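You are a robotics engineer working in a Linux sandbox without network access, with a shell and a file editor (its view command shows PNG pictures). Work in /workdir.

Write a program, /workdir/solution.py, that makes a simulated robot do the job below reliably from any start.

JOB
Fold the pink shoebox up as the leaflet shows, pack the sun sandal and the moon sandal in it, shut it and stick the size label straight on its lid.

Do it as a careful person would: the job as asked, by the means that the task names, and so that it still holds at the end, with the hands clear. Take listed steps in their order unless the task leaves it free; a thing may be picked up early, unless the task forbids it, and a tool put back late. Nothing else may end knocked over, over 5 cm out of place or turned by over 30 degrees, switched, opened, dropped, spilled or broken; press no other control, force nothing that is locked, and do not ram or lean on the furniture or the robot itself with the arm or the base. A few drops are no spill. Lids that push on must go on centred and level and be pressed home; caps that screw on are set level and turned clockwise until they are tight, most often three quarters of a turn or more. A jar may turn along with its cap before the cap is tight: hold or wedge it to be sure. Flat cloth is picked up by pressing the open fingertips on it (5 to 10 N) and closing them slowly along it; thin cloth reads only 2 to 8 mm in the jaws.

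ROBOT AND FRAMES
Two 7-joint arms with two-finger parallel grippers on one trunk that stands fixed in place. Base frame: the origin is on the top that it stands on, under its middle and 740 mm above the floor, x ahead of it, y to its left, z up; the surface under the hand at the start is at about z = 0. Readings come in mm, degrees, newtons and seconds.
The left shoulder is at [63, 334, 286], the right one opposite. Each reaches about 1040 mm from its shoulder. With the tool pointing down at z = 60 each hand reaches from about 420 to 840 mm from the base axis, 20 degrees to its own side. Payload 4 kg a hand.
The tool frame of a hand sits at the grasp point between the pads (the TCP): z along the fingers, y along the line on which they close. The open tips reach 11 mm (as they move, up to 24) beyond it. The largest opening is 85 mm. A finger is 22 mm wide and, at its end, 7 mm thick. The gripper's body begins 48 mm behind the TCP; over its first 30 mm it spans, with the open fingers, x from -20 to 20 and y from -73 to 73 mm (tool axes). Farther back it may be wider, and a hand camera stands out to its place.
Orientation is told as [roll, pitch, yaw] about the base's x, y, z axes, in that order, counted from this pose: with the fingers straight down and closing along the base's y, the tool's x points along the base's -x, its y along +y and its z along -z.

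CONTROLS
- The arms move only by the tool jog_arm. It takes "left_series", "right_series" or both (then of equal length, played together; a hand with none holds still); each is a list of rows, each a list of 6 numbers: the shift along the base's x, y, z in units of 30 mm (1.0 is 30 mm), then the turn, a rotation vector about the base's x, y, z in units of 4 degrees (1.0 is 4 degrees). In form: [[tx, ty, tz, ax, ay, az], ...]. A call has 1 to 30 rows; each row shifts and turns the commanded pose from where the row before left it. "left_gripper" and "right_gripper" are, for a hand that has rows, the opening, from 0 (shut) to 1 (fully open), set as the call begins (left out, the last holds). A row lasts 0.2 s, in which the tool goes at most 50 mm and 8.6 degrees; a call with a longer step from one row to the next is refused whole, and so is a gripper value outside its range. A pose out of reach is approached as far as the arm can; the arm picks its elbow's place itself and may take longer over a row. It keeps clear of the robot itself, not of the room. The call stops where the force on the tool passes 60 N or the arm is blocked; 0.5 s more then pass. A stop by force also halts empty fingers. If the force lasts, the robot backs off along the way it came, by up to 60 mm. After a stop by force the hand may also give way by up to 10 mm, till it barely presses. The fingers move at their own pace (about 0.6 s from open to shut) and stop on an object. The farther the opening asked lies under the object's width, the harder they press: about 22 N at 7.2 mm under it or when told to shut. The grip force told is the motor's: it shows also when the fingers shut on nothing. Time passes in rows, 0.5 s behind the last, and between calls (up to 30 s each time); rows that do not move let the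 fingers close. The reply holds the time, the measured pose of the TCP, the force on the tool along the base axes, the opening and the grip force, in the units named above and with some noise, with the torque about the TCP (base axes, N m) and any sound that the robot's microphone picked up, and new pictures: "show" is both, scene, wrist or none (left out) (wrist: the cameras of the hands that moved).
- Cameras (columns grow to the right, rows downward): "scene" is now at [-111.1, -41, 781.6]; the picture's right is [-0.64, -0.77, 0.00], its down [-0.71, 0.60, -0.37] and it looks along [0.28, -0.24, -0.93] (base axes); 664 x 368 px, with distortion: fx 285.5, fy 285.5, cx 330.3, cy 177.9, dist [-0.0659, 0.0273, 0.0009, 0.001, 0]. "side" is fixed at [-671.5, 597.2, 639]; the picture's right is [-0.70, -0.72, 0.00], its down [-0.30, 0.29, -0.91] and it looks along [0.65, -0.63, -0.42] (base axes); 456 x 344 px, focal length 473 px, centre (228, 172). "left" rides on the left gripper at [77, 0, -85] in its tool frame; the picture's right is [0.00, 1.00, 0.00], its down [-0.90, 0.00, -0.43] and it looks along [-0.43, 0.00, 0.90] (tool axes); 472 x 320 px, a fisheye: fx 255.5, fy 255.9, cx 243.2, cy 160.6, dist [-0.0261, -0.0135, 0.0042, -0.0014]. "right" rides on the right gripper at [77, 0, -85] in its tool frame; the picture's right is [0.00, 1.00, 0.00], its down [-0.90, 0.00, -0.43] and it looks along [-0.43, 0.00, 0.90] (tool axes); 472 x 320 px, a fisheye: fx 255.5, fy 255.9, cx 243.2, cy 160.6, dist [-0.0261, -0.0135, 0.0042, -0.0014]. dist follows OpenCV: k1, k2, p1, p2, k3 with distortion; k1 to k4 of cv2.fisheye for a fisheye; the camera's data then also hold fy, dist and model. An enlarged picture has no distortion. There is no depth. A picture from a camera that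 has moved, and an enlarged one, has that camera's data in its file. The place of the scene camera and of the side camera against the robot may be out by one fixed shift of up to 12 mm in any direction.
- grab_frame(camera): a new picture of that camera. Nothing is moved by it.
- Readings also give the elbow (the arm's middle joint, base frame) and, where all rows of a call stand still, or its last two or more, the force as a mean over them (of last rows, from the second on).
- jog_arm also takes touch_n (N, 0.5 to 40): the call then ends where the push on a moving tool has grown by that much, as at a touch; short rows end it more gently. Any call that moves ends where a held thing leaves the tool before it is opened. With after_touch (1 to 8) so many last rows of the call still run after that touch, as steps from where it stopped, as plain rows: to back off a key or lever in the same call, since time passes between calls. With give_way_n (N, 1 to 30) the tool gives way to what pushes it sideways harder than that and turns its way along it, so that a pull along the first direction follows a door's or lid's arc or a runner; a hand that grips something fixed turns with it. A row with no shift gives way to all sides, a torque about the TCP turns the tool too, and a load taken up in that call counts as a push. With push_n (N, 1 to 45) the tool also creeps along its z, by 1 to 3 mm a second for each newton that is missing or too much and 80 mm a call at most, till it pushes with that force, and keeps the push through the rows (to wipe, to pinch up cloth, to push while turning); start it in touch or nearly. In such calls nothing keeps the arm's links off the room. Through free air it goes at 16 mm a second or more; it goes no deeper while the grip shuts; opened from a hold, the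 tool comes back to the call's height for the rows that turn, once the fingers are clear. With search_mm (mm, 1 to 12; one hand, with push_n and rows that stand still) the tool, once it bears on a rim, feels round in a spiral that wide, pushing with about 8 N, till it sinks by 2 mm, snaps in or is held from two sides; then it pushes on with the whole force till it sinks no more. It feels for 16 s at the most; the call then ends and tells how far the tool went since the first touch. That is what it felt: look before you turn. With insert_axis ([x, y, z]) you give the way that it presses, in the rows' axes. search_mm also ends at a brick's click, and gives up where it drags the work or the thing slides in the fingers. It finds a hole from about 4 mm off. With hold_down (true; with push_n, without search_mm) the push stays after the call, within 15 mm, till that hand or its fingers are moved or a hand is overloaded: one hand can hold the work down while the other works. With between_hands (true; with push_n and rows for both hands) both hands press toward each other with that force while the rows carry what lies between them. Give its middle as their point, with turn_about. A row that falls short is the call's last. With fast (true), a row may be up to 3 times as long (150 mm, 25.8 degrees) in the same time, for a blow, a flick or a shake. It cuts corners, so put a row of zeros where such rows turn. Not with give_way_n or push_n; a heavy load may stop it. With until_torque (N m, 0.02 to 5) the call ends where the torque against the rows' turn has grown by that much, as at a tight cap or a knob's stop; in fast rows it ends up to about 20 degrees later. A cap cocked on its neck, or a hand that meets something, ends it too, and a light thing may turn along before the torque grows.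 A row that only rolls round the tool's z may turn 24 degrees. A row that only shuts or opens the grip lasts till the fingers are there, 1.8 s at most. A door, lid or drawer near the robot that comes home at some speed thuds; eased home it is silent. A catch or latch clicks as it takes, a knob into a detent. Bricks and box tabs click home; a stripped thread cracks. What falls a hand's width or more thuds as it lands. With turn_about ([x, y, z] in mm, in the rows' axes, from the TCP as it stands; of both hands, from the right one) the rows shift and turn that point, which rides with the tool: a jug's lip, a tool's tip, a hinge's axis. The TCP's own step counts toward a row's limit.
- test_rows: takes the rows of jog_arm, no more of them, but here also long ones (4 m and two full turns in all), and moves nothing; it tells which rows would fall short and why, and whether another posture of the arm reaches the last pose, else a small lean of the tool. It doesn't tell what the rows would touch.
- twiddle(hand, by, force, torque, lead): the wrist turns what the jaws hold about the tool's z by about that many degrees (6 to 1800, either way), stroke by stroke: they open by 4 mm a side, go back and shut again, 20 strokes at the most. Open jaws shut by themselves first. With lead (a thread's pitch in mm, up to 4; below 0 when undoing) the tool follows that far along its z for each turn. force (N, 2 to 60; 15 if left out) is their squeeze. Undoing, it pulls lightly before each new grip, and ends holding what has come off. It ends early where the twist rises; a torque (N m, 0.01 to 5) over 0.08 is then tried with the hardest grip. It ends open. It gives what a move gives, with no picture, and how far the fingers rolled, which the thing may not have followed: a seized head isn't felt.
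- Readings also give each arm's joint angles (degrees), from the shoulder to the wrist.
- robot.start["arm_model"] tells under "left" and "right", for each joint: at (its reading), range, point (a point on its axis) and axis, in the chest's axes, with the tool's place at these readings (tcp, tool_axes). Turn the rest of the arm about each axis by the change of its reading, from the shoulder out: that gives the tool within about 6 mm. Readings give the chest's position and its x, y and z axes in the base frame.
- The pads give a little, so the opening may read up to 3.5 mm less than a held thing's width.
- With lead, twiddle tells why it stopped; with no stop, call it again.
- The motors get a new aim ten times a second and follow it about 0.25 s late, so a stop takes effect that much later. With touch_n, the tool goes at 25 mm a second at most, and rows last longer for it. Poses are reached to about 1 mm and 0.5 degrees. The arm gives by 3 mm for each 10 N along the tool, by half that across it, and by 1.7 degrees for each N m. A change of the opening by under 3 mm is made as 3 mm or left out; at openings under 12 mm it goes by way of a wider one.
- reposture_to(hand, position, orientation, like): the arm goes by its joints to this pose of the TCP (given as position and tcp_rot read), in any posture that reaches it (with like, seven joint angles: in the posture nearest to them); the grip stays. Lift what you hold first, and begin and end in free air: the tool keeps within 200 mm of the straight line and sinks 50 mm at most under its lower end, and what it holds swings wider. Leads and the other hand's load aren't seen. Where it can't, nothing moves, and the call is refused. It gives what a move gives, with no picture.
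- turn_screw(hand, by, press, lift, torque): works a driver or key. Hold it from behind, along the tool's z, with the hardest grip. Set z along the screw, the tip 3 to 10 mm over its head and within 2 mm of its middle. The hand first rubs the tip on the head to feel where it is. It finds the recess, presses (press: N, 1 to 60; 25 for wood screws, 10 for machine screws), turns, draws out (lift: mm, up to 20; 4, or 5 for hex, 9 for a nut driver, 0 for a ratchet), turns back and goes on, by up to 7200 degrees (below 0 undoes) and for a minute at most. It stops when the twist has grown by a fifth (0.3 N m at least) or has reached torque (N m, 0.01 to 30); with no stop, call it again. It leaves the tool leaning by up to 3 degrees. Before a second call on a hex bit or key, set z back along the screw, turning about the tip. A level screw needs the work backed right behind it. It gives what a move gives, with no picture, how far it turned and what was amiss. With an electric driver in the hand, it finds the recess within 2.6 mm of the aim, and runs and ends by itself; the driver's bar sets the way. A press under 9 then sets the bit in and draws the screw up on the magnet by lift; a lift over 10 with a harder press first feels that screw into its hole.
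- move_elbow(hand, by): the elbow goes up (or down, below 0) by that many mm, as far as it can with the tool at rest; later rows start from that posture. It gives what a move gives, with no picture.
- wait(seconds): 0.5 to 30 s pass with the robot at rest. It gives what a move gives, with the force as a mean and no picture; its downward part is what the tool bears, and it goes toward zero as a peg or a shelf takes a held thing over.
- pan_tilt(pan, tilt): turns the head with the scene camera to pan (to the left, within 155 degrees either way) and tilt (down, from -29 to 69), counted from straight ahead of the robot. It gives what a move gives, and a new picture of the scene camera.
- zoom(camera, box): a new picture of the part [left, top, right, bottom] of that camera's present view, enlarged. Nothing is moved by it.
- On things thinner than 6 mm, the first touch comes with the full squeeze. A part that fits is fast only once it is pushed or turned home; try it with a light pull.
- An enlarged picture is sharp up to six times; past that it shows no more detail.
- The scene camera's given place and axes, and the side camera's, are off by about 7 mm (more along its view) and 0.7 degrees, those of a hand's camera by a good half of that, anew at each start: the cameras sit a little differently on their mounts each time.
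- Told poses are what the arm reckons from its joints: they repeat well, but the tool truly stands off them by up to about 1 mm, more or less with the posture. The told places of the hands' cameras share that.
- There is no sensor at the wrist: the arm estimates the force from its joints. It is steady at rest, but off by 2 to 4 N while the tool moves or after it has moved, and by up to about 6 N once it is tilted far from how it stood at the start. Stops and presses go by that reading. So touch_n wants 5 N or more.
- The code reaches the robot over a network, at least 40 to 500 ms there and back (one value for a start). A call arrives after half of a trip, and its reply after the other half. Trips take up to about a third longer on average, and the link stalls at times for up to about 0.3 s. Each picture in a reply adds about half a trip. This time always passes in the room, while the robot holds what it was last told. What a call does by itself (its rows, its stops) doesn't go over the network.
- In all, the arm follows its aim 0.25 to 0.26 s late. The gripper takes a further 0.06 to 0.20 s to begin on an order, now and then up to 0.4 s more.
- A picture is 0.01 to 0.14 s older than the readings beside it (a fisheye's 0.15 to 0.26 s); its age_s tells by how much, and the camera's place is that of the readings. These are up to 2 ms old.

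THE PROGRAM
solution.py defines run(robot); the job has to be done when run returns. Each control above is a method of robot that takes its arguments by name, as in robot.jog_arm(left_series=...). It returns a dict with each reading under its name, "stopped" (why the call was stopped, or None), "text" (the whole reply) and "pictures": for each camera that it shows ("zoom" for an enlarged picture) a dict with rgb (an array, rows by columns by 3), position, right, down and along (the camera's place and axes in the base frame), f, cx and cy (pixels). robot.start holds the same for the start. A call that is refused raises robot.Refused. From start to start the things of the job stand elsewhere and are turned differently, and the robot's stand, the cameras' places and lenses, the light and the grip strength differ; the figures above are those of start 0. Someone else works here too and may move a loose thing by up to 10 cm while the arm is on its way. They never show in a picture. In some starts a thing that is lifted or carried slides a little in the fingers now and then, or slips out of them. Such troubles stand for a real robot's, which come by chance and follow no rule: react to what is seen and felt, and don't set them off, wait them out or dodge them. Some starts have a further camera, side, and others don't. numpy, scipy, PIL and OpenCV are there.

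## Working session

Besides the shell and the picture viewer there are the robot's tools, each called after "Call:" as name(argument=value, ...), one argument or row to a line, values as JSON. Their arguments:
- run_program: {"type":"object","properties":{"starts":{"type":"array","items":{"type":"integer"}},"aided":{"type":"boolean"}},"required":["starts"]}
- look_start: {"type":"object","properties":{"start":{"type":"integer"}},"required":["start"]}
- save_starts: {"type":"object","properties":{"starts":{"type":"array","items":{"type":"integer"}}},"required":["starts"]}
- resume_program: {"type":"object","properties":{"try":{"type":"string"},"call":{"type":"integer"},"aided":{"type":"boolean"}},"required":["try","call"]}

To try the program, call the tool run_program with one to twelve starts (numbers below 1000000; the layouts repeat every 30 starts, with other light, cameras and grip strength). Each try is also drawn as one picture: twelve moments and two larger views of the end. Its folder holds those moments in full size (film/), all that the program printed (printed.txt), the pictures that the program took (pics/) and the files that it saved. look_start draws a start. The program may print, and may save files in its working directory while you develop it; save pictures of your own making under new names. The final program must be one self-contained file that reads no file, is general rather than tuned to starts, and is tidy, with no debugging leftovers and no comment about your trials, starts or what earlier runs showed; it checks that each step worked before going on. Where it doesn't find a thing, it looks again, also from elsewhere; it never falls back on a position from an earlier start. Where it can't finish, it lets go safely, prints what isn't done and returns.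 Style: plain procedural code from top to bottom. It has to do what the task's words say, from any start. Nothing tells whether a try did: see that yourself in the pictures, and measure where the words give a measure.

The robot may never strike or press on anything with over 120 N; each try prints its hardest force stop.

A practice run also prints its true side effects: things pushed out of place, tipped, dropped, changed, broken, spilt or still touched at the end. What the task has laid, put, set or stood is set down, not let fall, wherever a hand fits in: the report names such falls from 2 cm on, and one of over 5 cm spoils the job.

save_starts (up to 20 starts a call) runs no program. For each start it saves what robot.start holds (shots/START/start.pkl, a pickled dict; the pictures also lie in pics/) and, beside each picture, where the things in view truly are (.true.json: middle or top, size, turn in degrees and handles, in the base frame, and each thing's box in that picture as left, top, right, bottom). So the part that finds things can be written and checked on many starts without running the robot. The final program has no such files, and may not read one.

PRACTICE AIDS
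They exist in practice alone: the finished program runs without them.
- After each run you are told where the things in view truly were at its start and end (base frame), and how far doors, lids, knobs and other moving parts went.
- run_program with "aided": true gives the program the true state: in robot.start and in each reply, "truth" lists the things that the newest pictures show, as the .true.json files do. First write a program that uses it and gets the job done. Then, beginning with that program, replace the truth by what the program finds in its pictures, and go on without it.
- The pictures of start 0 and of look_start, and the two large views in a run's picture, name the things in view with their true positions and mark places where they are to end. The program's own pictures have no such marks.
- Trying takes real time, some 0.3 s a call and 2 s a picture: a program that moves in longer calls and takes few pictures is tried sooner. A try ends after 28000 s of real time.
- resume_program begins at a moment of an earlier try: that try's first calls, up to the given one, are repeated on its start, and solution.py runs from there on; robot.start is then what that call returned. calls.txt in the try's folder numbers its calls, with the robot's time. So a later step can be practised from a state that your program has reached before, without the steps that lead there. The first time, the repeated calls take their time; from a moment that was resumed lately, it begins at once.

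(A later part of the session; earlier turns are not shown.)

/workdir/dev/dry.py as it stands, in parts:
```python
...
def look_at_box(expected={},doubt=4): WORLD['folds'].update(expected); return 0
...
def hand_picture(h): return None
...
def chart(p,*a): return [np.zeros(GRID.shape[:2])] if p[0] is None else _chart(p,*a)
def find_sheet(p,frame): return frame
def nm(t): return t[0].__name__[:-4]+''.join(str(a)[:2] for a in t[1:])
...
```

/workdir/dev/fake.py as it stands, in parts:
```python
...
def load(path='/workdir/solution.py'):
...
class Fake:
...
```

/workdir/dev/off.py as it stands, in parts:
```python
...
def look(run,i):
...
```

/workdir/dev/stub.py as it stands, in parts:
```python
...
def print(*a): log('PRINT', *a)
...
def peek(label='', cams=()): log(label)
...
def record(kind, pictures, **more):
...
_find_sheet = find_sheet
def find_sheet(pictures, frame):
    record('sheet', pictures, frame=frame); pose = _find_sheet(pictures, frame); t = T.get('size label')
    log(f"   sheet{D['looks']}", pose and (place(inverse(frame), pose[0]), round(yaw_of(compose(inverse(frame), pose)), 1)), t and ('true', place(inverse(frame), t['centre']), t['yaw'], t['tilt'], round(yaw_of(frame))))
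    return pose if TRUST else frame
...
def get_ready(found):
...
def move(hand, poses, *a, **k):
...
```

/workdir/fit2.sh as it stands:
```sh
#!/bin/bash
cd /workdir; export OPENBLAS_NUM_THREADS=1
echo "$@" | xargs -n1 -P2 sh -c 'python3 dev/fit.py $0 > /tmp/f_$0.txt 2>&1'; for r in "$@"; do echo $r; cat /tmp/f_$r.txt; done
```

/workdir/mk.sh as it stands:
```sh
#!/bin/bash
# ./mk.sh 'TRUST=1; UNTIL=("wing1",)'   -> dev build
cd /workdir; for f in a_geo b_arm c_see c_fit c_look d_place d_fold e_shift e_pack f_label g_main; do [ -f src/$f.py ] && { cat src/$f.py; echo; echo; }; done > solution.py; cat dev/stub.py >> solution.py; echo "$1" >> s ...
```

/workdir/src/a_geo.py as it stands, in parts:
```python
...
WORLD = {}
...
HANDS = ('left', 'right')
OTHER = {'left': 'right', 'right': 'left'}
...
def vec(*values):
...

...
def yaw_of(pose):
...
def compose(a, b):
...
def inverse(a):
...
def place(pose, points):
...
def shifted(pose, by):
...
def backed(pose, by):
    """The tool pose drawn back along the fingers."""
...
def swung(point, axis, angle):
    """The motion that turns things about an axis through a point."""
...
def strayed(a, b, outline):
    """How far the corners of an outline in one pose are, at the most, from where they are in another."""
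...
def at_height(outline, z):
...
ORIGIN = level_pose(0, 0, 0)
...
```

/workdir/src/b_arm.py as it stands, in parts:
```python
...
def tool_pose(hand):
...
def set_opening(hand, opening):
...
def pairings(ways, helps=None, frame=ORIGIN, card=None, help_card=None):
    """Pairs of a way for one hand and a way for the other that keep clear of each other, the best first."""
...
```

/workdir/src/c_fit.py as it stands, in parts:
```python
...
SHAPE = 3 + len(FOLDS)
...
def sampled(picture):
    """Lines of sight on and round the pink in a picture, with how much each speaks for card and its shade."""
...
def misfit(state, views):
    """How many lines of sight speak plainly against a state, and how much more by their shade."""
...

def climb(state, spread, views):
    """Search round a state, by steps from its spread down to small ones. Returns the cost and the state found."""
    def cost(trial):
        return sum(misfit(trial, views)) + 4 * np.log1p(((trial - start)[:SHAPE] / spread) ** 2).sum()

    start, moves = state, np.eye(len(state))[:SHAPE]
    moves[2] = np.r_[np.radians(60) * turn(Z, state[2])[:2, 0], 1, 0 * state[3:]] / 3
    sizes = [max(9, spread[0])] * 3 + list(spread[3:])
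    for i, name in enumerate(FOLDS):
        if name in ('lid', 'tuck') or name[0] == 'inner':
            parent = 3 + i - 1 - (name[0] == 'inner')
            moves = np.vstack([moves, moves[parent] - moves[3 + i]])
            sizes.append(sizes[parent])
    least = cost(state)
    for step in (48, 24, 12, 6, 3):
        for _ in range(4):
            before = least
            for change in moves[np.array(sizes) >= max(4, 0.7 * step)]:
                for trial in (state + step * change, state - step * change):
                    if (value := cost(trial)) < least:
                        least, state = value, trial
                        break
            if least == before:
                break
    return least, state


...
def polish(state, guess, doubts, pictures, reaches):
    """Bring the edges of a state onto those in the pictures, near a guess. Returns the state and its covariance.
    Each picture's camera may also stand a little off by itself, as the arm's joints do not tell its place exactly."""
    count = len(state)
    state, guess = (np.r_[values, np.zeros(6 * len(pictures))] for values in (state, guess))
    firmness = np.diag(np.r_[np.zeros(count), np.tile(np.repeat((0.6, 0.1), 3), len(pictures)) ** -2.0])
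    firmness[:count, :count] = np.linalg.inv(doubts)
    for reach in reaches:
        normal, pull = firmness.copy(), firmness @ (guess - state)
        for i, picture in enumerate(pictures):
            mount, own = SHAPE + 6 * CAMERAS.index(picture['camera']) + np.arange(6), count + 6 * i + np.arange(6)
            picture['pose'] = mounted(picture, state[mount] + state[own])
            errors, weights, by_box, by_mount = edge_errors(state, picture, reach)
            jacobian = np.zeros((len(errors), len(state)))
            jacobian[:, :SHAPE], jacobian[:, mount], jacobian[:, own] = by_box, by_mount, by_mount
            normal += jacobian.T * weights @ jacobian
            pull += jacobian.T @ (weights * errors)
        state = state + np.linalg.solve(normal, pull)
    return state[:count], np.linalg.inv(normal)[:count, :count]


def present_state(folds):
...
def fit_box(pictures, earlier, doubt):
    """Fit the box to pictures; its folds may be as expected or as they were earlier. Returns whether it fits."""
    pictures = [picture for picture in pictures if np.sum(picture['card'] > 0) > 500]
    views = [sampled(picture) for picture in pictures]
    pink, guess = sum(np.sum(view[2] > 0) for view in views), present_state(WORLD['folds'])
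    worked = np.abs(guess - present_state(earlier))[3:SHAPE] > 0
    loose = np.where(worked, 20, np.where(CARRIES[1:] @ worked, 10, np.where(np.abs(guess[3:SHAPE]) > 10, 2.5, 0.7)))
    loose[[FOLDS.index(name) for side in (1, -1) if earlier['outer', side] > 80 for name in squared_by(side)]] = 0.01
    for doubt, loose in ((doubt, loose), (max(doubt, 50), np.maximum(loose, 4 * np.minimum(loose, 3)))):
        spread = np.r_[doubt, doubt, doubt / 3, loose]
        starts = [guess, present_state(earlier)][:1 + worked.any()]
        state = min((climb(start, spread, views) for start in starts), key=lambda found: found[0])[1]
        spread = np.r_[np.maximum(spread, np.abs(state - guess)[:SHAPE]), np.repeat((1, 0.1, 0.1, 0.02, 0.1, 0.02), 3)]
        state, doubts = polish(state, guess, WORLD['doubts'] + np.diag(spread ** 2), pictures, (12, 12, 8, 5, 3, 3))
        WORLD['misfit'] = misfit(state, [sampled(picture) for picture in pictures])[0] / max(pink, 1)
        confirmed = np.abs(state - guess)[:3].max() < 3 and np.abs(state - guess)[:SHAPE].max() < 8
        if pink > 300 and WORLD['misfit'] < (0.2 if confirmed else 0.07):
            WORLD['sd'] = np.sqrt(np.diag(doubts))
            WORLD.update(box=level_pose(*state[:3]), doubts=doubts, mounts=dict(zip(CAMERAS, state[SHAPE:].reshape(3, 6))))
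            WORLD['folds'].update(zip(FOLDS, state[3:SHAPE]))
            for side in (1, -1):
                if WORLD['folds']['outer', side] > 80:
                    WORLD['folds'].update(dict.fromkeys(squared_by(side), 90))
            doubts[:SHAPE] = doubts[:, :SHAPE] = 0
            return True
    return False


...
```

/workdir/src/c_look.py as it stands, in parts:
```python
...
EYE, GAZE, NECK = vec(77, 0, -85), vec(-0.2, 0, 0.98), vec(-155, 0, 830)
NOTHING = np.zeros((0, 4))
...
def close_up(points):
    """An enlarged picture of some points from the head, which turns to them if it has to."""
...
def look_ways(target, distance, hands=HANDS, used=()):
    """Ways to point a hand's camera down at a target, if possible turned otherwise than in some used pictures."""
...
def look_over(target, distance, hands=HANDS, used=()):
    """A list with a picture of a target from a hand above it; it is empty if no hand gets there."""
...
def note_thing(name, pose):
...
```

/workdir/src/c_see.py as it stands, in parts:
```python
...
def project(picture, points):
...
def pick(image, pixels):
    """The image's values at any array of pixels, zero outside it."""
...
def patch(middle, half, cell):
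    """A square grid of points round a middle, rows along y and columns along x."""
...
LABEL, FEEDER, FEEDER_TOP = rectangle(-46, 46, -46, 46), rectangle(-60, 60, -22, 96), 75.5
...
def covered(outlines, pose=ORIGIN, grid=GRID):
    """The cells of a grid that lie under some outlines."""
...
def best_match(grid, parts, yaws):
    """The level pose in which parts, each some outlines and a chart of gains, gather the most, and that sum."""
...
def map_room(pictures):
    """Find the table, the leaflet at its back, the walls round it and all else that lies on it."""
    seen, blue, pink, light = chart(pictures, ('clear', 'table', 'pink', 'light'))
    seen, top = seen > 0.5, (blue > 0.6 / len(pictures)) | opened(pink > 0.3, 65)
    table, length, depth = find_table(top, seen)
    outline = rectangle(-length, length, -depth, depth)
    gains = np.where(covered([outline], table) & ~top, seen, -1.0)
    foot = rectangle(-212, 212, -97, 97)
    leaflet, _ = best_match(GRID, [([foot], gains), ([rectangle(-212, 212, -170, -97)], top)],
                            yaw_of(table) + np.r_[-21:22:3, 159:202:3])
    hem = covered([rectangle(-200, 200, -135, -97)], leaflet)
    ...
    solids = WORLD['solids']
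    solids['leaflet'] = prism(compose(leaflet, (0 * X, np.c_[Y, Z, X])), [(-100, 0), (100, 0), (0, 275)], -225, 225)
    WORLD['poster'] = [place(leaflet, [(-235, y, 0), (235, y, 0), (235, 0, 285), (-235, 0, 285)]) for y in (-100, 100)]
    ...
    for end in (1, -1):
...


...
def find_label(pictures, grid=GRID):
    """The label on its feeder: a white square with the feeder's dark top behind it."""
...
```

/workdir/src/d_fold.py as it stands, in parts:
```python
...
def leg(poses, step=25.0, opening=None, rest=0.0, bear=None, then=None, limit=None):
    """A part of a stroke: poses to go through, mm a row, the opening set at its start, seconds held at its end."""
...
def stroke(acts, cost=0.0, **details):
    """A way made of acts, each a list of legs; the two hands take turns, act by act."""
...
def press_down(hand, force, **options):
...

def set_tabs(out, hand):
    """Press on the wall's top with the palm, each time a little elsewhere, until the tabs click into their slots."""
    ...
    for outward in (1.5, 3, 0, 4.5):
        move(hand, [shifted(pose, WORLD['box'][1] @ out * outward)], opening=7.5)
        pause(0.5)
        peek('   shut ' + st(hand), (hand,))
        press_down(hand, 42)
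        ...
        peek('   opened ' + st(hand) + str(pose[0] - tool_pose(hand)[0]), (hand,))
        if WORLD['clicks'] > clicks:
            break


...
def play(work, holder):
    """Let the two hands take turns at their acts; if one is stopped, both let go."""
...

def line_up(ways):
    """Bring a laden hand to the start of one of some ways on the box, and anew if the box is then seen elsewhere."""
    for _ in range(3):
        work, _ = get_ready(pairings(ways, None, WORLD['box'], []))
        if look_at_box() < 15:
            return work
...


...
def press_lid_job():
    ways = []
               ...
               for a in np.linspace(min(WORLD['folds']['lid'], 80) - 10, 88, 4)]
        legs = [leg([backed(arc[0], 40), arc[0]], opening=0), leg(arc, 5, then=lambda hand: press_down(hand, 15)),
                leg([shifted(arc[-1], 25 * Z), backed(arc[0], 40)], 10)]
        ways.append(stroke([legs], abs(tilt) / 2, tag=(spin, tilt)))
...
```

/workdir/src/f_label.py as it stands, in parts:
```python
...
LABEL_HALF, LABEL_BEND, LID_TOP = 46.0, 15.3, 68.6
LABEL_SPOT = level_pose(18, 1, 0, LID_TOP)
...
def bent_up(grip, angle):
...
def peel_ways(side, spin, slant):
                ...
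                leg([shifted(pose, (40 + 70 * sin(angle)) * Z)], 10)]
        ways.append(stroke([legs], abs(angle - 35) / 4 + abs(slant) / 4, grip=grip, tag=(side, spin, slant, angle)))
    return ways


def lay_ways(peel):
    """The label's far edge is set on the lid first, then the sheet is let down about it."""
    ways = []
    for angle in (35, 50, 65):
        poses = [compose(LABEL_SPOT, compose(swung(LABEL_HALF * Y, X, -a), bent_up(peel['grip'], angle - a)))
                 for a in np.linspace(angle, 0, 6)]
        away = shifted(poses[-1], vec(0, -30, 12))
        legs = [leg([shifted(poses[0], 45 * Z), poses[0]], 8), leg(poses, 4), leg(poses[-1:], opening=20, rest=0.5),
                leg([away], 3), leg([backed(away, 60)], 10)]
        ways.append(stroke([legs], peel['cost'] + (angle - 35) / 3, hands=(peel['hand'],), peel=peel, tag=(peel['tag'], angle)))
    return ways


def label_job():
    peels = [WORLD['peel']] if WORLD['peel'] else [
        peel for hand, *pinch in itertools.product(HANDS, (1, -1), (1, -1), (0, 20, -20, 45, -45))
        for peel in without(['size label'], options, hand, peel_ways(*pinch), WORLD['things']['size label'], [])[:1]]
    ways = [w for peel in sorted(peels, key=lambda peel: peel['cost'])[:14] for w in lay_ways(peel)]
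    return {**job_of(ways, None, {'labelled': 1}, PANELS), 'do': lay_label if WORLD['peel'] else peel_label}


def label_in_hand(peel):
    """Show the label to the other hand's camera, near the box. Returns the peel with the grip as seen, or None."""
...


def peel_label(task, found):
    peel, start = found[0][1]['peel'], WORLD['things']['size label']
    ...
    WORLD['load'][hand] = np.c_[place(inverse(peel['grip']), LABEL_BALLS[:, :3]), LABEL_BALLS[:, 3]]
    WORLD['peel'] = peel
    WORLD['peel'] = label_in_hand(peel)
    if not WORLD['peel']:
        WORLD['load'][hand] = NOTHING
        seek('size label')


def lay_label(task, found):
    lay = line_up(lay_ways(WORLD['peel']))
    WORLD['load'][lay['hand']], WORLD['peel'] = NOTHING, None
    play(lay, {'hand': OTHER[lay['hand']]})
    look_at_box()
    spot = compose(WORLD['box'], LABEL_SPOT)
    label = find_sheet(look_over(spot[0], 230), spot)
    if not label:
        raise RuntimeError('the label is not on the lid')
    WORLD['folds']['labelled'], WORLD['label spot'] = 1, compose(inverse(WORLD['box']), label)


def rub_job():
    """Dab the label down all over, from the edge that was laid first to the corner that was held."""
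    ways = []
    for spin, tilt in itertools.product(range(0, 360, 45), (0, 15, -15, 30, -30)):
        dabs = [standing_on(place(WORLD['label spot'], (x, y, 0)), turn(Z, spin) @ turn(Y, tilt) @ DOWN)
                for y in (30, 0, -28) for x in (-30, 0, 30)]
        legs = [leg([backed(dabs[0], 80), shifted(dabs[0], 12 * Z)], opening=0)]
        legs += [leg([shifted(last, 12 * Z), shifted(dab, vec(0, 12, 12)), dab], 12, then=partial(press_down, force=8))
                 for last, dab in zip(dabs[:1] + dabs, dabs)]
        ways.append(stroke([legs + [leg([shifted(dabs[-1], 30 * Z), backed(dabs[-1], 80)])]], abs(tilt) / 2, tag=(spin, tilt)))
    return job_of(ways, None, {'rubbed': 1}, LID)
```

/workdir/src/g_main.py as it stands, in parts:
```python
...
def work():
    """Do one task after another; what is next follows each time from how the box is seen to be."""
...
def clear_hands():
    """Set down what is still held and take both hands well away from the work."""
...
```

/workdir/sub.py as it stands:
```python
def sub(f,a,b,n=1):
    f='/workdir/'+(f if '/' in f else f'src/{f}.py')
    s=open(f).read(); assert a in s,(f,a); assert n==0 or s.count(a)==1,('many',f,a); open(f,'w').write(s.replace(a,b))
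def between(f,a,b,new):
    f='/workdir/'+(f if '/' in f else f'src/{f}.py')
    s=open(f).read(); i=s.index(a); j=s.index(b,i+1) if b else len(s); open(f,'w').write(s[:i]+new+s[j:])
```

View /workdir/pics/a.png

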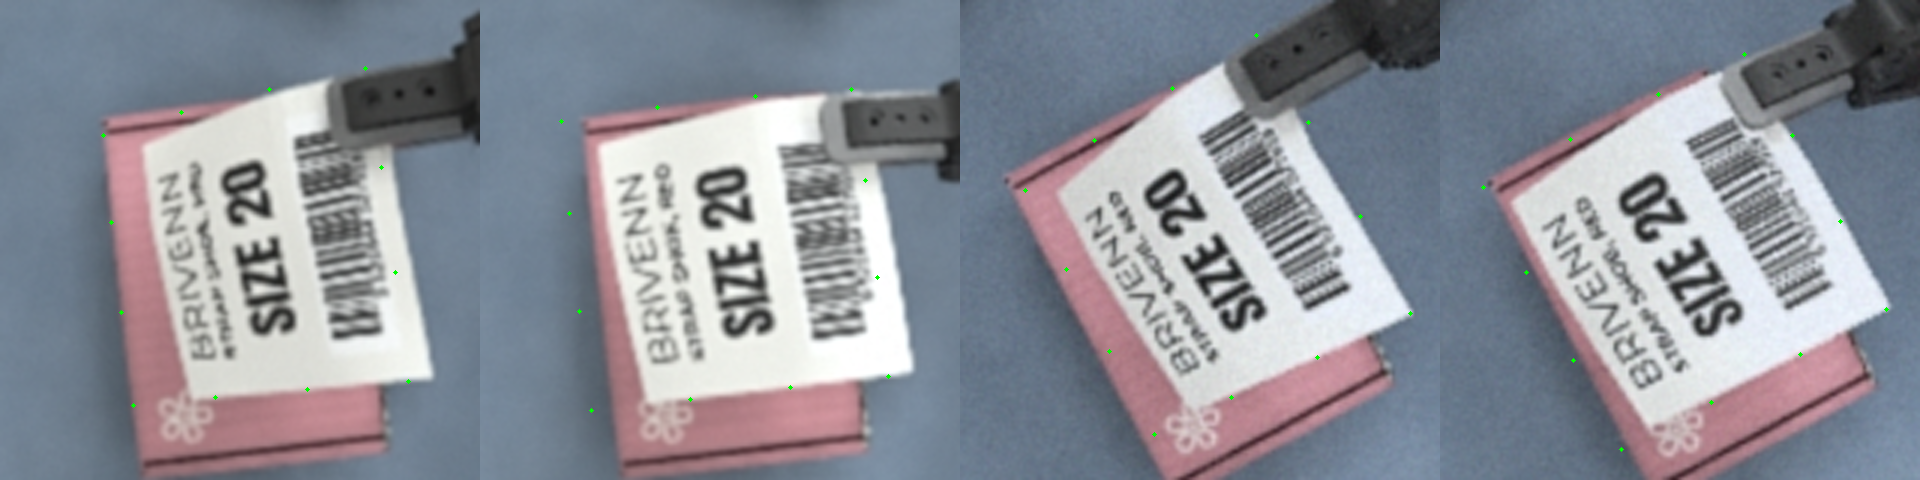

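```bash
cd /workdir && python3 - <<'EOF'
from sub import *
between('f_label','def lay_ways(peel):','def label_job():','''def lay_ways(peel):
    """The label's far edge is set on the lid first, then the sheet is let down about it; until then it sags."""
    ways = []
    for angle, sag in ((35, 15), (50, 11), (62, 7)):
        def at(slope, roll=0.0):
            held = compose(swung(peel['side'] * LABEL_BEND * X, Y, roll), bent_up(peel['grip'], angle - slope))
            return compose(LABEL_SPOT, compose(swung(LABEL_HALF * Y, X, -slope), held))

        poses = [at(angle + sag, sag * peel['side'] / 2)] + [at(a) for a in np.linspace(angle, 0, 6)]
        away = shifted(poses[-1], vec(0, -30, 12))
        legs = [leg([shifted(poses[0], 45 * Z), shifted(poses[0], 8 * Z)], 8), leg(poses, 4),
                leg(poses[-1:], opening=20, rest=0.5), leg([away], 3), leg([backed(away, 60)], 10)]
        sheet = shifted(compose(LABEL_SPOT, swung(LABEL_HALF * Y, X, -angle - sag)), 45 * Z)
        ways.append(stroke([legs], peel['cost'] + (angle - 35) / 3, hands=(peel['hand'],), peel=peel, sheet=sheet, tag=(peel['tag'], angle)))
    return ways


''')
between('f_label','def label_in_hand(peel):','def peel_label(','')
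between('f_label',"    WORLD['peel'] = peel\n",'def rub_job():','''    WORLD['peel'] = peel


def lay_label(task, found):
    """Hold the label over the lid, see with the other hand how it sits in the fingers, and lay it on."""
    watches = look_ways(place(LABEL_SPOT, (0, 20, 80)), 230)
    for watch in watches:
        watch['cost'] += 40 * watch['poses'][0][1][1] @ GAZE
    lay = line_up(lay_ways(WORLD['peel']), watches)
    hand, sheet = lay['hand'], compose(WORLD['box'], lay['sheet'])
    seen = find_sheet(hand_picture(OTHER[hand]), sheet) or find_sheet(close_up(place(sheet, at_height(2 * LABEL, 0))), sheet)
    feeder = WORLD['things']['size label'][0]
    left_behind = not seen and find_label(look_over(feeder, 230) or [hand_picture(OTHER[hand])], patch(feeder * (1, 1, 0), 170, 2))
    if not left_behind:
        slip = compose(inverse(seen), sheet) if seen and strayed(seen, sheet, LABEL) > 100 else ORIGIN
        ways = lay_ways({**WORLD['peel'], 'grip': compose(slip, WORLD['peel']['grip'])})
        lay = get_ready(pairings(ways, None, WORLD['box'], []))[0]
    WORLD['load'][hand], WORLD['peel'] = NOTHING, None
    if left_behind:
        set_opening(hand, 32)
        note_thing('size label', left_behind)
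        return
    play(lay, {'hand': OTHER[hand]})
    look_at_box()
    spot = compose(WORLD['box'], LABEL_SPOT)
    pictures = look_over(spot[0], 230) + [close_up(place(spot, at_height(2 * LABEL, 0)))]
    label = next(filter(None, (find_sheet(picture, spot) for picture in pictures)), None)
    if not label:
        raise RuntimeError('the label is not on the lid')
    WORLD['folds']['labelled'], WORLD['label spot'] = 1, compose(inverse(WORLD['box']), label)


''')
sub('f_label',"grip=grip, tag=","grip=grip, side=side, tag=")
sub('f_label',"""        legs = [leg([backed(dabs[0], 80), shifted(dabs[0], 12 * Z)], opening=0)]
        legs += [leg([shifted(last, 12 * Z), shifted(dab, vec(0, 12, 12)), dab], 12, then=partial(press_down, force=8))
                 for last, dab in zip(dabs[:1] + dabs, dabs)]
        ways.append(stroke([legs + [leg([shifted(dabs[-1], 30 * Z), backed(dabs[-1], 80)])]]""",
"""        legs = [leg([backed(dabs[0], 80), shifted(dabs[0], 12 * Z)], opening=0)]
        legs += [leg([shifted(dab, vec(0, 8, 14)), dab], 12, then=partial(press_once, force=8)) for dab in dabs]
        ways.append(stroke([legs + [leg([backed(dabs[-1], 80)])]]""")
sub('d_fold','def set_tabs(out, hand):','''def press_once(hand, force, opening=None):
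    """Press down, then rise by more than the arm gives under that force."""
    press_down(hand, force)
    if opening:
        set_opening(hand, opening)
    move(hand, [shifted(WORLD['aim'][hand], (12 + 0.7 * force) * Z)], 10)
    WORLD['aim'][hand] = tool_pose(hand)


def set_tabs(out, hand):''')
between('d_fold',"        peek('   shut '","        if WORLD['clicks'] > clicks:","        press_once(hand, 42, 13)\n")
sub('d_fold',"        move(hand, [shifted(pose, WORLD['box'][1] @ out * outward)], opening=7.5)\n","        move(hand, [shifted(pose, WORLD['box'][1] @ out * outward)], 8)\n        set_opening(hand, 7.5)\n")
sub('d_fold',"then=lambda hand: press_down(hand, 15)),\n                leg([shifted(arc[-1], 25 * Z), backed(arc[0], 40)], 10)]","then=partial(press_once, force=15)),\n                leg([backed(arc[0], 40)], 15)]")
sub('d_fold',"def line_up(ways):","def line_up(ways, helps=None):")
sub('d_fold',"        work, _ = get_ready(pairings(ways, None, WORLD['box'], []))\n","        helped = pairings(ways, helps, WORLD['box'], [])[:3] if helps else []\n        work, _ = get_ready(helped + pairings(ways, None, WORLD['box'], []))\n")
between('c_see','def find_sheet(pictures, frame):',None,'''def find_sheet(picture, frame):
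    """The label where it lies within a little of a pose, in that pose's plane, or None."""
    grid = patch(np.zeros(3), 85, 1)
    light, rosy = (pick(picture[name], project(picture, place(frame, grid))) for name in ('light', 'rosy'))
    paper = np.percentile(light[covered([LABEL], ORIGIN, grid)], 85)
    white = cv2.morphologyEx(np.float32((light > 0.85 * paper) & (rosy < 0.1)), cv2.MORPH_CLOSE, np.ones((17, 17)))
    parts = [([LABEL], 2 * white), ([1.15 * LABEL], -white)]
    pose, _ = best_match(grid, parts, range(-30, 31, 3))
    pose, area = best_match(grid, parts, yaw_of(pose) + np.arange(-2, 2.1, 0.5))
    ink = np.mean(light[covered([0.85 * LABEL], pose, grid)] < 0.7 * paper)
    return compose(frame, pose) if area > 4800 and ink > 0.08 else None
''')
sub('c_see',"[(-100, 0), (100, 0), (0, 275)]","[(-100, 0), (400, 0), (400, 275), (0, 275)]")
s=open('dev/stub.py').read()
s=s.replace("def find_sheet(pictures, frame):\n    record('sheet', pictures, frame=frame)","def find_sheet(pictures, frame):\n    record('sheet', [pictures], frame=frame)")
open('dev/stub.py','w').write(s)
EOF
cat > /tmp/x.py <<'EOF'
exec(open('dev/off.py').read())
for r in ('061_start1','061_start5'):
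  for i,sag in ((63,16),(64,21)):
    L,P=look(r,i); p=P[0]
    f=compose(L['frame'],inverse(compose(swung(LABEL_BEND*X,Y,sag/2),swung(-LABEL_BEND*Y,X,sag))))
    s=find_sheet(p,f); print(s and (place(inverse(f),s[0]),yaw_of(compose(inverse(f),s))),place(inverse(f),L['T']['size label']['centre']),yaw_of(f),L['T']['size label']['yaw'],np.degrees(np.arccos(f[1][2,2])))
EOF
python3 /tmp/x.py; python3 dev/fit.py 061_start5 24 26
```

```text
(array([-3., -6., -0.]), -1.4999999999999973) [-1.3 -3.7 -4.1] -17.42055958118523 -17.0 41.75616468520995
(array([-4., -6.,  0.]), -1.4999999999999993) [-1.7 -3.  -4.7] -19.117253147406227 -18.0 23.283372174548607
(array([-3.,  1., -0.]), -1.4999999999999936) [-1.8  1.1 -2.4] -26.541595166210683 -27.0 41.560682616574454
(array([-4., -0.,  0.]), -1.5000000000000018) [-2.2  1.5 -3. ] -27.802284119186435 -28.0 23.280918021704682
mounts [0. 0. 0. 0. 0. 0.] [-0.9 -0.8 -2.5  0.  -0.  -0.1] [ 0.9 -0.7  1.7 -0.1  0.   0.1]
16 front_wall  [-1.8  2.4 -0.1] sd [1.1 1.3 0.3] mis0.007 0.2s 
24 back_wall  [-1.4  1.2 -0.3] sd [1.  0.9 0.2] mis0.034 0.9s lid-5(1) tuck+31(3) w++7(2) w-+7(2)
26 earfr1  [-0.9 -0.5 -0.1] sd [0.9 0.7 0.2] mis0.007 0.3s fe++9(3)
rms [1.  1.1 0.3] mean [-0.8  0.3 -0. ] fold rms 2.51 n 16 cpu 4 mounts [-11.3   3.   -9.6   0.3   0.2   0.5] [-2.1 -0.6 -3.5  0.   0.2 -0.4] [ 0.8 -1.8  0.8 -0.3  0.1 -0.2]
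(640, 1722, 3)
```

View /workdir/pics/a.png

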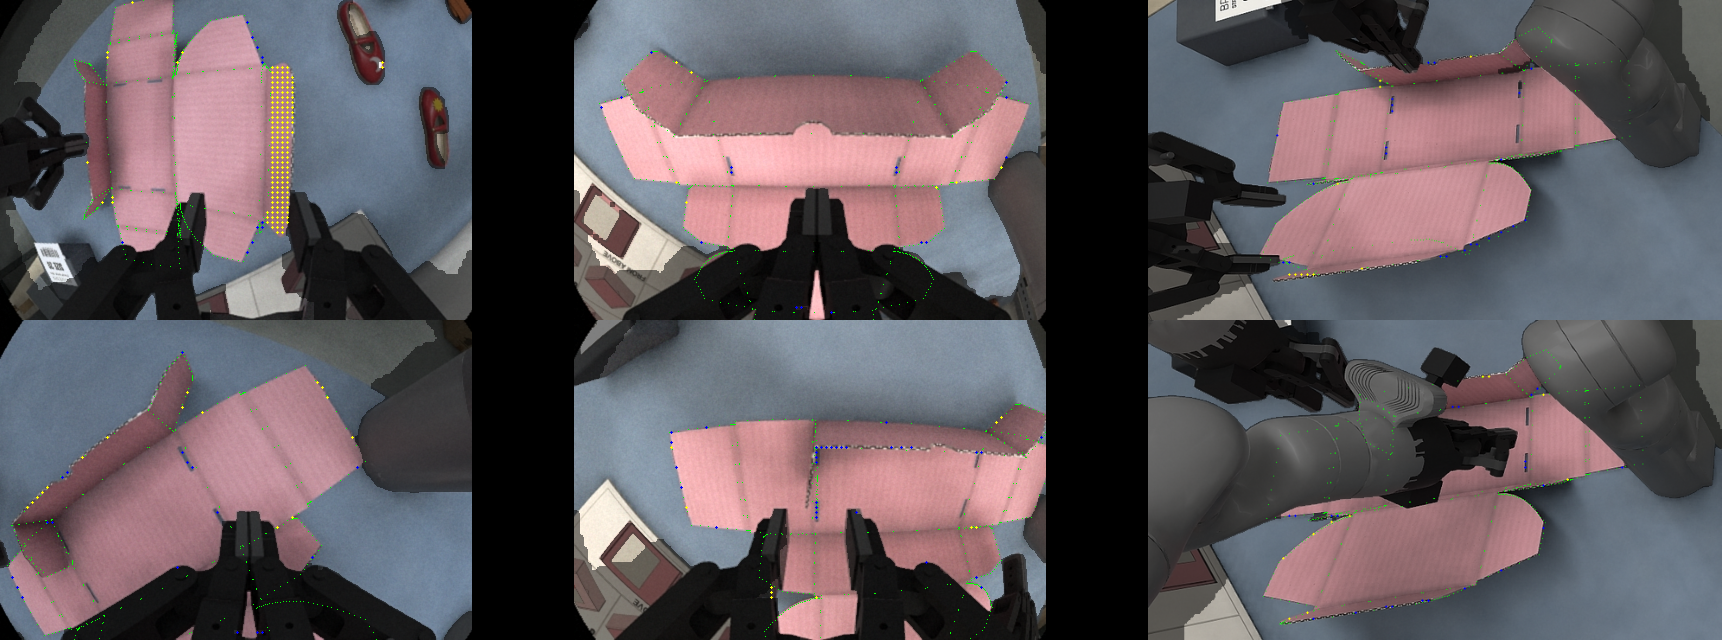

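```bash
cd /workdir && python3 - <<'EOF'
from sub import *
between('c_fit',"        spread = np.r_[doubt, doubt, doubt / 3, loose]\n","        confirmed =",'''        spread, fits = np.r_[doubt, doubt, doubt / 3, loose], []
        starts = [climb(start, spread, views) for start in [guess, present_state(earlier)][:1 + worked.any()]]
        for state in starts + [guess] * any(np.any(start != guess) for start in starts[:1]):
            wide = np.r_[np.maximum(spread, np.abs(state - guess)[:SHAPE]), np.repeat((1, 0.1, 0.1, 0.02, 0.1, 0.02), 3)]
            state, doubts = polish(state, guess, WORLD['doubts'] + np.diag(wide ** 2), pictures, (12, 12, 8, 5, 3, 3))
            fits.append((misfit(state, [sampled(picture) for picture in pictures]), state, doubts))
        (wrong, _), state, doubts = min(fits, key=lambda fit: sum(fit[0]) + oddness(fit[1] - guess, spread))
        WORLD['misfit'] = wrong / max(pink, 1)
''')
sub('c_fit','''def climb(state, spread, views):
    """Search round a state, by steps from its spread down to small ones. Returns the cost and the state found."""
    def cost(trial):
        return sum(misfit(trial, views)) + 4 * np.log1p(((trial - start)[:SHAPE] / spread) ** 2).sum()
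''','''def oddness(change, spread):
    return 4 * np.log1p((change[:SHAPE] / spread) ** 2).sum()


def climb(state, spread, views):
    """Search round a state for a better one, by steps from its spread down to small ones."""
    def cost(trial):
        return sum(misfit(trial, views)) + oddness(trial - start, spread)
''')
sub('c_fit',"    return least, state\n","    return state\n")
EOF
./fit2.sh 061_start1 061_start5 | grep -v "fe++[5-9](.)$" | cut -c1-150;  ./fit2.sh 059_start0 059_start5 | cut -c1-150
```

```text
061_start1
mounts [0. 0. 0. 0. 0. 0.] [-0.2 -1.5 -3.1  0.1  0.  -0. ] [ 0.7 -2.6  2.2  0.1  0.1  0.1]
9 front_wall  [ 2.1 -0.9 -0. ] sd [1.  1.4 0.3] mis0.005 0.1s 
59 tuck_in  [-0.5  1.1  0.5] sd [1.  1.1 0.3] mis0.005 0.3s tuck-6(1)
rms [0.8 0.7 0.4] mean [ 0.5 -0.1  0.3] fold rms 1.59 n 50 cpu 12 mounts [ 2.1 -5.9  9.   0.1  0.4 -0.3] [-2.  -1.9 -4.9  0.1  0.3 -0.4] [ 0.  -3.   3
061_start5
mounts [0. 0. 0. 0. 0. 0.] [-0.9 -0.8 -2.5  0.  -0.  -0.1] [ 0.9 -0.7  1.7 -0.1  0.   0.1]
16 front_wall  [-1.8  2.4 -0.1] sd [1.1 1.3 0.3] mis0.007 0.2s 
51 wing1  [ 0.1 -2.3 -0.2] sd [0.8 0.9 0.2] mis0.014 0.2s 
rms [0.8 0.9 0.2] mean [-0.3  0.1 -0.1] fold rms 1.21 n 48 cpu 12 mounts [-10.3   3.7  -4.4   0.3  -0.    0.4] [-2.6 -1.3 -3.3  0.1  0.3 -0.3] [ 1.  -
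059_start0
mounts [0. 0. 0. 0. 0. 0.] [-1.2 -0.4  2.4  0.  -0.1 -0.2] [ 0.2 -2.1  7.1  0.1 -0.   0.1]
26 front_wall  [0.8 2.5 0.2] sd [1.  1.1 0.2] mis0.008 0.2s 
43 earfr-1  [-0.6  3.3  0.1] sd [1.2 1.3 0.3] mis0.013 0.2s 
54 side_roll1  [-1.1 -0.8 -0.1] sd [0.8 0.8 0.2] mis0.004 1.2s fe++14(8)
56 side_roll1  [0.6 0.7 0. ] sd [0.8 0.8 0.2] mis0.007 0.9s be-+9(4)
62 packsu  [-2.3  1.7 -0.7] sd [0.9 0.9 0.3] mis0.007 0.1s 
rms [0.9 1.  0.2] mean [-0.4  0.4 -0.1] fold rms 0.90 n 61 cpu 14 mounts [-1.4  7.2 12.4 -0.3  0.1 -0.6] [-1.5 -0.   2.8  0.  -0.3  0.4] [-0.3 -2.5  7
059_start5
mounts [0. 0. 0. 0. 0. 0.] [-1.  -0.8 -2.2  0.  -0.  -0.1] [ 0.9 -0.7  1.8 -0.1  0.1  0.1]
33 side_roll1  [-0.5 -0.6 -0.2] sd [0.8 0.9 0.2] mis0.012 1.2s be-+23(10)
37 side_roll-1  [-0.3 -0.4 -0.1] sd [0.8 0.8 0.2] mis0.026 0.7s fe-+22(9) be-+17(12) i-+27(9)
rms [0.8 0.6 0.2] mean [-0.2 -0.1 -0.1] fold rms 2.39 n 34 cpu 9 mounts [-6.2  1.8 -7.2  0.2 -0.1  0.5] [-2.5 -0.9 -3.6  0.   0.3 -0.3] [ 1.  -1.4  0.
```

```bash
cd /workdir && sed -i 's/strayed(seen, sheet, LABEL) > 100/strayed(seen, sheet, LABEL) > 8/' src/f_label.py && sed -i 's/^def find_sheet(p,frame): return frame/def find_sheet(p,frame): return frame\ndef close_up(p): return None/' dev/dry.py && ./mk.sh 'TRUST=2; MOST=4' && timeout 100 python3 - <<'EOF'
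import sys; sys.argv=['x','-v']
exec(open('dev/dry.py').read())
c=pickle.load(open('runs/061_start5/at501.pkl','rb')); t0=time.time()
r=Fake(globals(),'runs/061_start5/at501.pkl'); WORLD.update(c['W'],robot=r,plan={(globals()[t[0]],*t[1:]):v for t,v in c['W']['plan'].items()})
_g=get_ready
def get_ready(f):
    w=_g(f); print('  ready',[(x['hand'],round(x['cost']),x.get('tag'),x['poses'][0][0] if 'poses' in x else None) for x in w]); return w
work(); clear_hands(); print([tool_pose(h)[0] for h in HANDS])
EOF
```

```text
label [ 338. -377.  -32.] 10 [('right', ((1, -1, 0, 42), 35)), ('left', None)] t0 cpu1
  ready [('right', 9, (1, -1, 0, 42), array([  32. , -113.6,   52.1])), ('left', 0, None, None)]
label [ 338. -377.  -32.] 7 [('right', ((1, -1, 0, 42), 35)), ('left', None)] t13 cpu1
  ready [('right', 7, ((1, -1, 0, 42), 35), array([ 48.4, -28.3, 183.3])), ('left', -12, None, array([-26.2,  63.1, 278.8]))]
  ready [('right', 6, ((1, -1, 0, 42), 35), array([ 48.4, -28.3, 183.3])), ('left', 4, None, None)]
  ready [('right', 5, None, array([ 338.2, -412. ,  209. ])), ('left', 0, None, None)]
rub [ 338. -377.  -32.] 1 [('right', (315, 0)), ('left', None)] t38 cpu2
  ready [('right', 1, (315, 0), array([-12. ,  31. , 172.8])), ('left', 0, None, None)]
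[array([289.2, -66.9, 371.6]), array([ 388.8, -449.7,  368. ])]
```

Call:
run_program(
  starts=[32,69],
  aided=true,
)

```text
start 32: the program ran to its end; ended at 1223 s after 658 calls; force stops 0; side effects: none; picture: runs/062_start32/film.png
truly, at the start (base frame, mm): pink shoebox middle [19.0, 177.0, 1.0], turned -95.0 degrees; sun sandal middle [319.0, 433.0, 14.0], turned -133.0 degrees; pink shoebox inside top [23.0, 177.0, 2.0], turned -95.0 degrees; moon sandal middle [257.0, 274.0, 16.0], turned -85.0 degrees; size label middle [246.0, -160.0, 75.0], turned -112.0 degrees; leaflet middle [499.0, -9.0, 133.0], turned -90.0 degrees; pink shoebox tuck flap middle [295.0, 155.0, 1.0], turned to 0.0 degrees (shut 90.0, open 0.0); pink shoebox right lid wing middle [198.0, 56.0, 1.0], turned to 0.0 degrees (shut 90.0, open 0.0); label feeder middle [280.0, -174.0, 38.0], turned -112.0 degrees; pink shoebox lid middle [206.0, 162.0, 1.0], turned to -0.0 degrees (shut 90.0, open 0.0); pink shoebox right back ear middle [103.0, 57.0, 1.0], turned to -0.0 degrees (shut 90.0, open 0.0); pink shoebox left lid wing middle [215.0, 267.0, 1.0], turned to -0.0 degrees (shut 90.0, open 0.0); pink shoebox back wall middle [113.0, 169.0, 1.0], turned to -0.0 degrees (shut 90.0, open 0.0); orange t-shirt middle [205.0, 754.0, 26.0], its own corners (two of the hem, then the upper outer ends) [[223.0, 746.0, 1.0], [188.0, 805.0, 1.0], [167.0, 841.0, 5.0], [271.0, 681.0, 1.0]], the middle of its top edge [204.0, 869.0, 1.0], 24% lying open; pink shoebox left back ear middle [120.0, 282.0, 1.0], turned to 0.0 degrees (shut 90.0, open 0.0); pink shoebox right outer wall middle [10.0, 55.0, 1.0], turned to -0.0 degrees (shut 90.0, open 0.0)
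truly, at the end (base frame, mm): pink shoebox middle [165.0, 143.0, 1.0], turned 79.0 degrees; sun sandal middle [135.0, 144.0, 16.0], turned -2.0 degrees; moon sandal middle [189.0, 138.0, 16.0], turned 166.0 degrees; size label middle [168.0, 159.0, 68.0], turned 79.0 degrees; leaflet middle [499.0, -9.0, 133.0], turned -90.0 degrees; label feeder middle [280.0, -174.0, 38.0], turned -112.0 degrees; pink shoebox left wall top middle [148.0, 58.0, 69.0], turned to 90.4 degrees (shut 90.0, open 0.0); pink shoebox left front ear middle [181.0, 52.0, 34.0], turned to 89.5 degrees (shut 90.0, open 0.0); pink shoebox front wall middle [224.0, 131.0, 35.0], turned to 89.5 degrees (shut 90.0, open 0.0); pink shoebox tuck flap middle [222.0, 131.0, 34.0], turned to 88.4 degrees (shut 90.0, open 0.0); pink shoebox lid middle [164.0, 143.0, 67.0], turned to 91.2 degrees (shut 90.0, open 0.0); pink shoebox left lid wing middle [150.0, 67.0, 41.0], turned to 95.7 degrees (shut 90.0, open 0.0); pink shoebox right wall top middle [181.0, 227.0, 69.0], turned to 90.1 degrees (shut 90.0, open 0.0); pink shoebox left outer wall middle [147.0, 56.0, 35.0], turned to 89.6 degrees (shut 90.0, open 0.0); pink shoebox left inner wall middle [148.0, 61.0, 36.0], turned to 89.0 degrees (shut 90.0, open 0.0); pink shoebox right front ear middle [214.0, 221.0, 34.0], turned to 89.5 degrees (shut 90.0, open 0.0)
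truly, parts that move: pink shoebox tuck flap turns from 90 (shut) to 0 (open) degrees: 0 at the start, -0.7 to 146.4 on the way, 88.4 at the end; pink shoebox right lid wing turns from 90 (shut) to 0 (open) degrees: 0 at the start, -1.3 to 165 on the way, 96.2 at the end; pink shoebox lid turns from 90 (shut) to 0 (open) degrees: -0 at the start, -90.2 to 91.4 on the way, 91.2 at the end; pink shoebox right back ear turns from 90 (shut) to 0 (open) degrees: -0 at the start, -10 to 147.9 on the way, 89.6 at the end; pink shoebox left lid wing turns from 90 (shut) to 0 (open) degrees: -0 at the start, -1.6 to 164.9 on the way, 95.7 at the end; pink shoebox back wall turns from 90 (shut) to 0 (open) degrees: -0 at the start, -0.1 to 143.1 on the way, 90.8 at the end; pink shoebox left back ear turns from 90 (shut) to 0 (open) degrees: 0 at the start, -10 to 148.1 on the way, 89.6 at the end; pink shoebox right outer wall turns from 90 (shut) to 0 (open) degrees: -0 at the start, -0.1 to 90.5 on the way, 89.6 at the end

start 69: the program ran to its end; ended at 340 s after 155 calls; force stops 0; side effects: none; picture: runs/062_start69/film.png
truly, at the start (base frame, mm): pink shoebox middle [325.0, 481.0, 1.0], turned 93.0 degrees; sun sandal middle [117.0, 98.0, 14.0], turned 53.0 degrees; pink shoebox inside top [321.0, 480.0, 2.0], turned 93.0 degrees; moon sandal middle [283.0, 156.0, 14.0], turned 85.0 degrees; size label middle [150.0, 672.0, 75.0], turned 66.0 degrees; pink shoebox right front ear middle [411.0, 598.0, 1.0], turned to -0.0 degrees (shut 90.0, open 0.0); pink shoebox right outer wall middle [319.0, 603.0, 1.0], turned to -0.0 degrees (shut 90.0, open 0.0); pink shoebox right wall top middle [317.0, 639.0, 1.0], turned to 0.0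 degrees (shut 90.0, open 0.0); pink shoebox right inner wall middle [315.0, 675.0, 1.0], turned to 0.0 degrees (shut 90.0, open 0.0); pink shoebox front wall middle [419.0, 486.0, 1.0], turned to 0.0 degrees (shut 90.0, open 0.0); pink shoebox right back ear middle [227.0, 588.0, 1.0], turned to 0.0 degrees (shut 90.0, open 0.0); pink shoebox left front ear middle [424.0, 373.0, 1.0], turned to -0.0 degrees (shut 90.0, open 0.0); pink shoebox back wall middle [231.0, 476.0, 1.0], turned to -0.0 degrees (shut 90.0, open 0.0); pink shoebox left inner wall middle [336.0, 286.0, 1.0], turned to 0.0 degrees (shut 90.0, open 0.0); pink shoebox left outer wall middle [332.0, 358.0, 1.0], turned to -0.0 degrees (shut 90.0, open 0.0); label feeder middle [116.0, 687.0, 38.0], turned 66.0 degrees
truly, at the end (base frame, mm): pink shoebox middle [286.0, 311.0, 1.0], turned 5.0 degrees; sun sandal middle [117.0, 98.0, 14.0], turned 53.0 degrees; pink shoebox inside top [285.0, 315.0, 2.0], turned 5.0 degrees; moon sandal middle [280.0, 152.0, 14.0], turned 89.0 degrees; size label middle [150.0, 672.0, 75.0], turned 66.0 degrees; pink shoebox front wall middle [291.0, 254.0, 35.0], turned to 95.3 degrees (shut 90.0, open 0.0); pink shoebox tuck flap middle [270.0, 496.0, 153.0], turned to 8.4 degrees (shut 90.0, open 0.0); pink shoebox left front ear middle [186.0, 228.0, 35.0], turned to -39.7 degrees (shut 90.0, open 0.0); pink shoebox right front ear middle [398.0, 246.0, 35.0], turned to -39.7 degrees (shut 90.0, open 0.0); pink shoebox left outer wall middle [164.0, 300.0, 1.0], turned to 0.0 degrees (shut 90.0, open 0.0); pink shoebox back wall middle [278.0, 403.0, 9.0], turned to 14.1 degrees (shut 90.0, open 0.0); pink shoebox right outer wall middle [408.0, 321.0,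 1.0], turned to 0.0 degrees (shut 90.0, open 0.0); pink shoebox lid middle [273.0, 461.0, 71.0], turned to 50.4 degrees (shut 90.0, open 0.0); pink shoebox left wall top middle [128.0, 297.0, 1.0], turned to -0.0 degrees (shut 90.0, open 0.0); pink shoebox right wall top middle [444.0, 325.0, 1.0], turned to -0.0 degrees (shut 90.0, open 0.0); pink shoebox left back ear middle [166.0, 392.0, 9.0], turned to 0.6 degrees (shut 90.0, open 0.0)
truly, parts that move: pink shoebox right front ear turns from 90 (shut) to 0 (open) degrees: -0 at the start, -71.4 to 0.1 on the way, -39.7 at the end; pink shoebox right outer wall turns from 90 (shut) to 0 (open) degrees: -0 at the start, -0 to 0.1 on the way, 0 at the end; pink shoebox right wall top turns from 90 (shut) to 0 (open) degrees: 0 at the start, 0 to 0 on the way, -0 at the end; pink shoebox right inner wall turns from 90 (shut) to 0 (open) degrees: 0 at the start, 0 to 0.1 on the way, 0 at the end; pink shoebox front wall turns from 90 (shut) to 0 (open) degrees: 0 at the start, 0 to 161.4 on the way, 95.3 at the end; pink shoebox right back ear turns from 90 (shut) to 0 (open) degrees: 0 at the start, 0 to 0.2 on the way, 0.2 at the end; pink shoebox left front ear turns from 90 (shut) to 0 (open) degrees: -0 at the start, -71.4 to 0.1 on the way, -39.7 at the end; pink shoebox back wall turns from 90 (shut) to 0 (open) degrees: -0 at the start, -0.1 to 68.9 on the way, 14.1 at the end
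```

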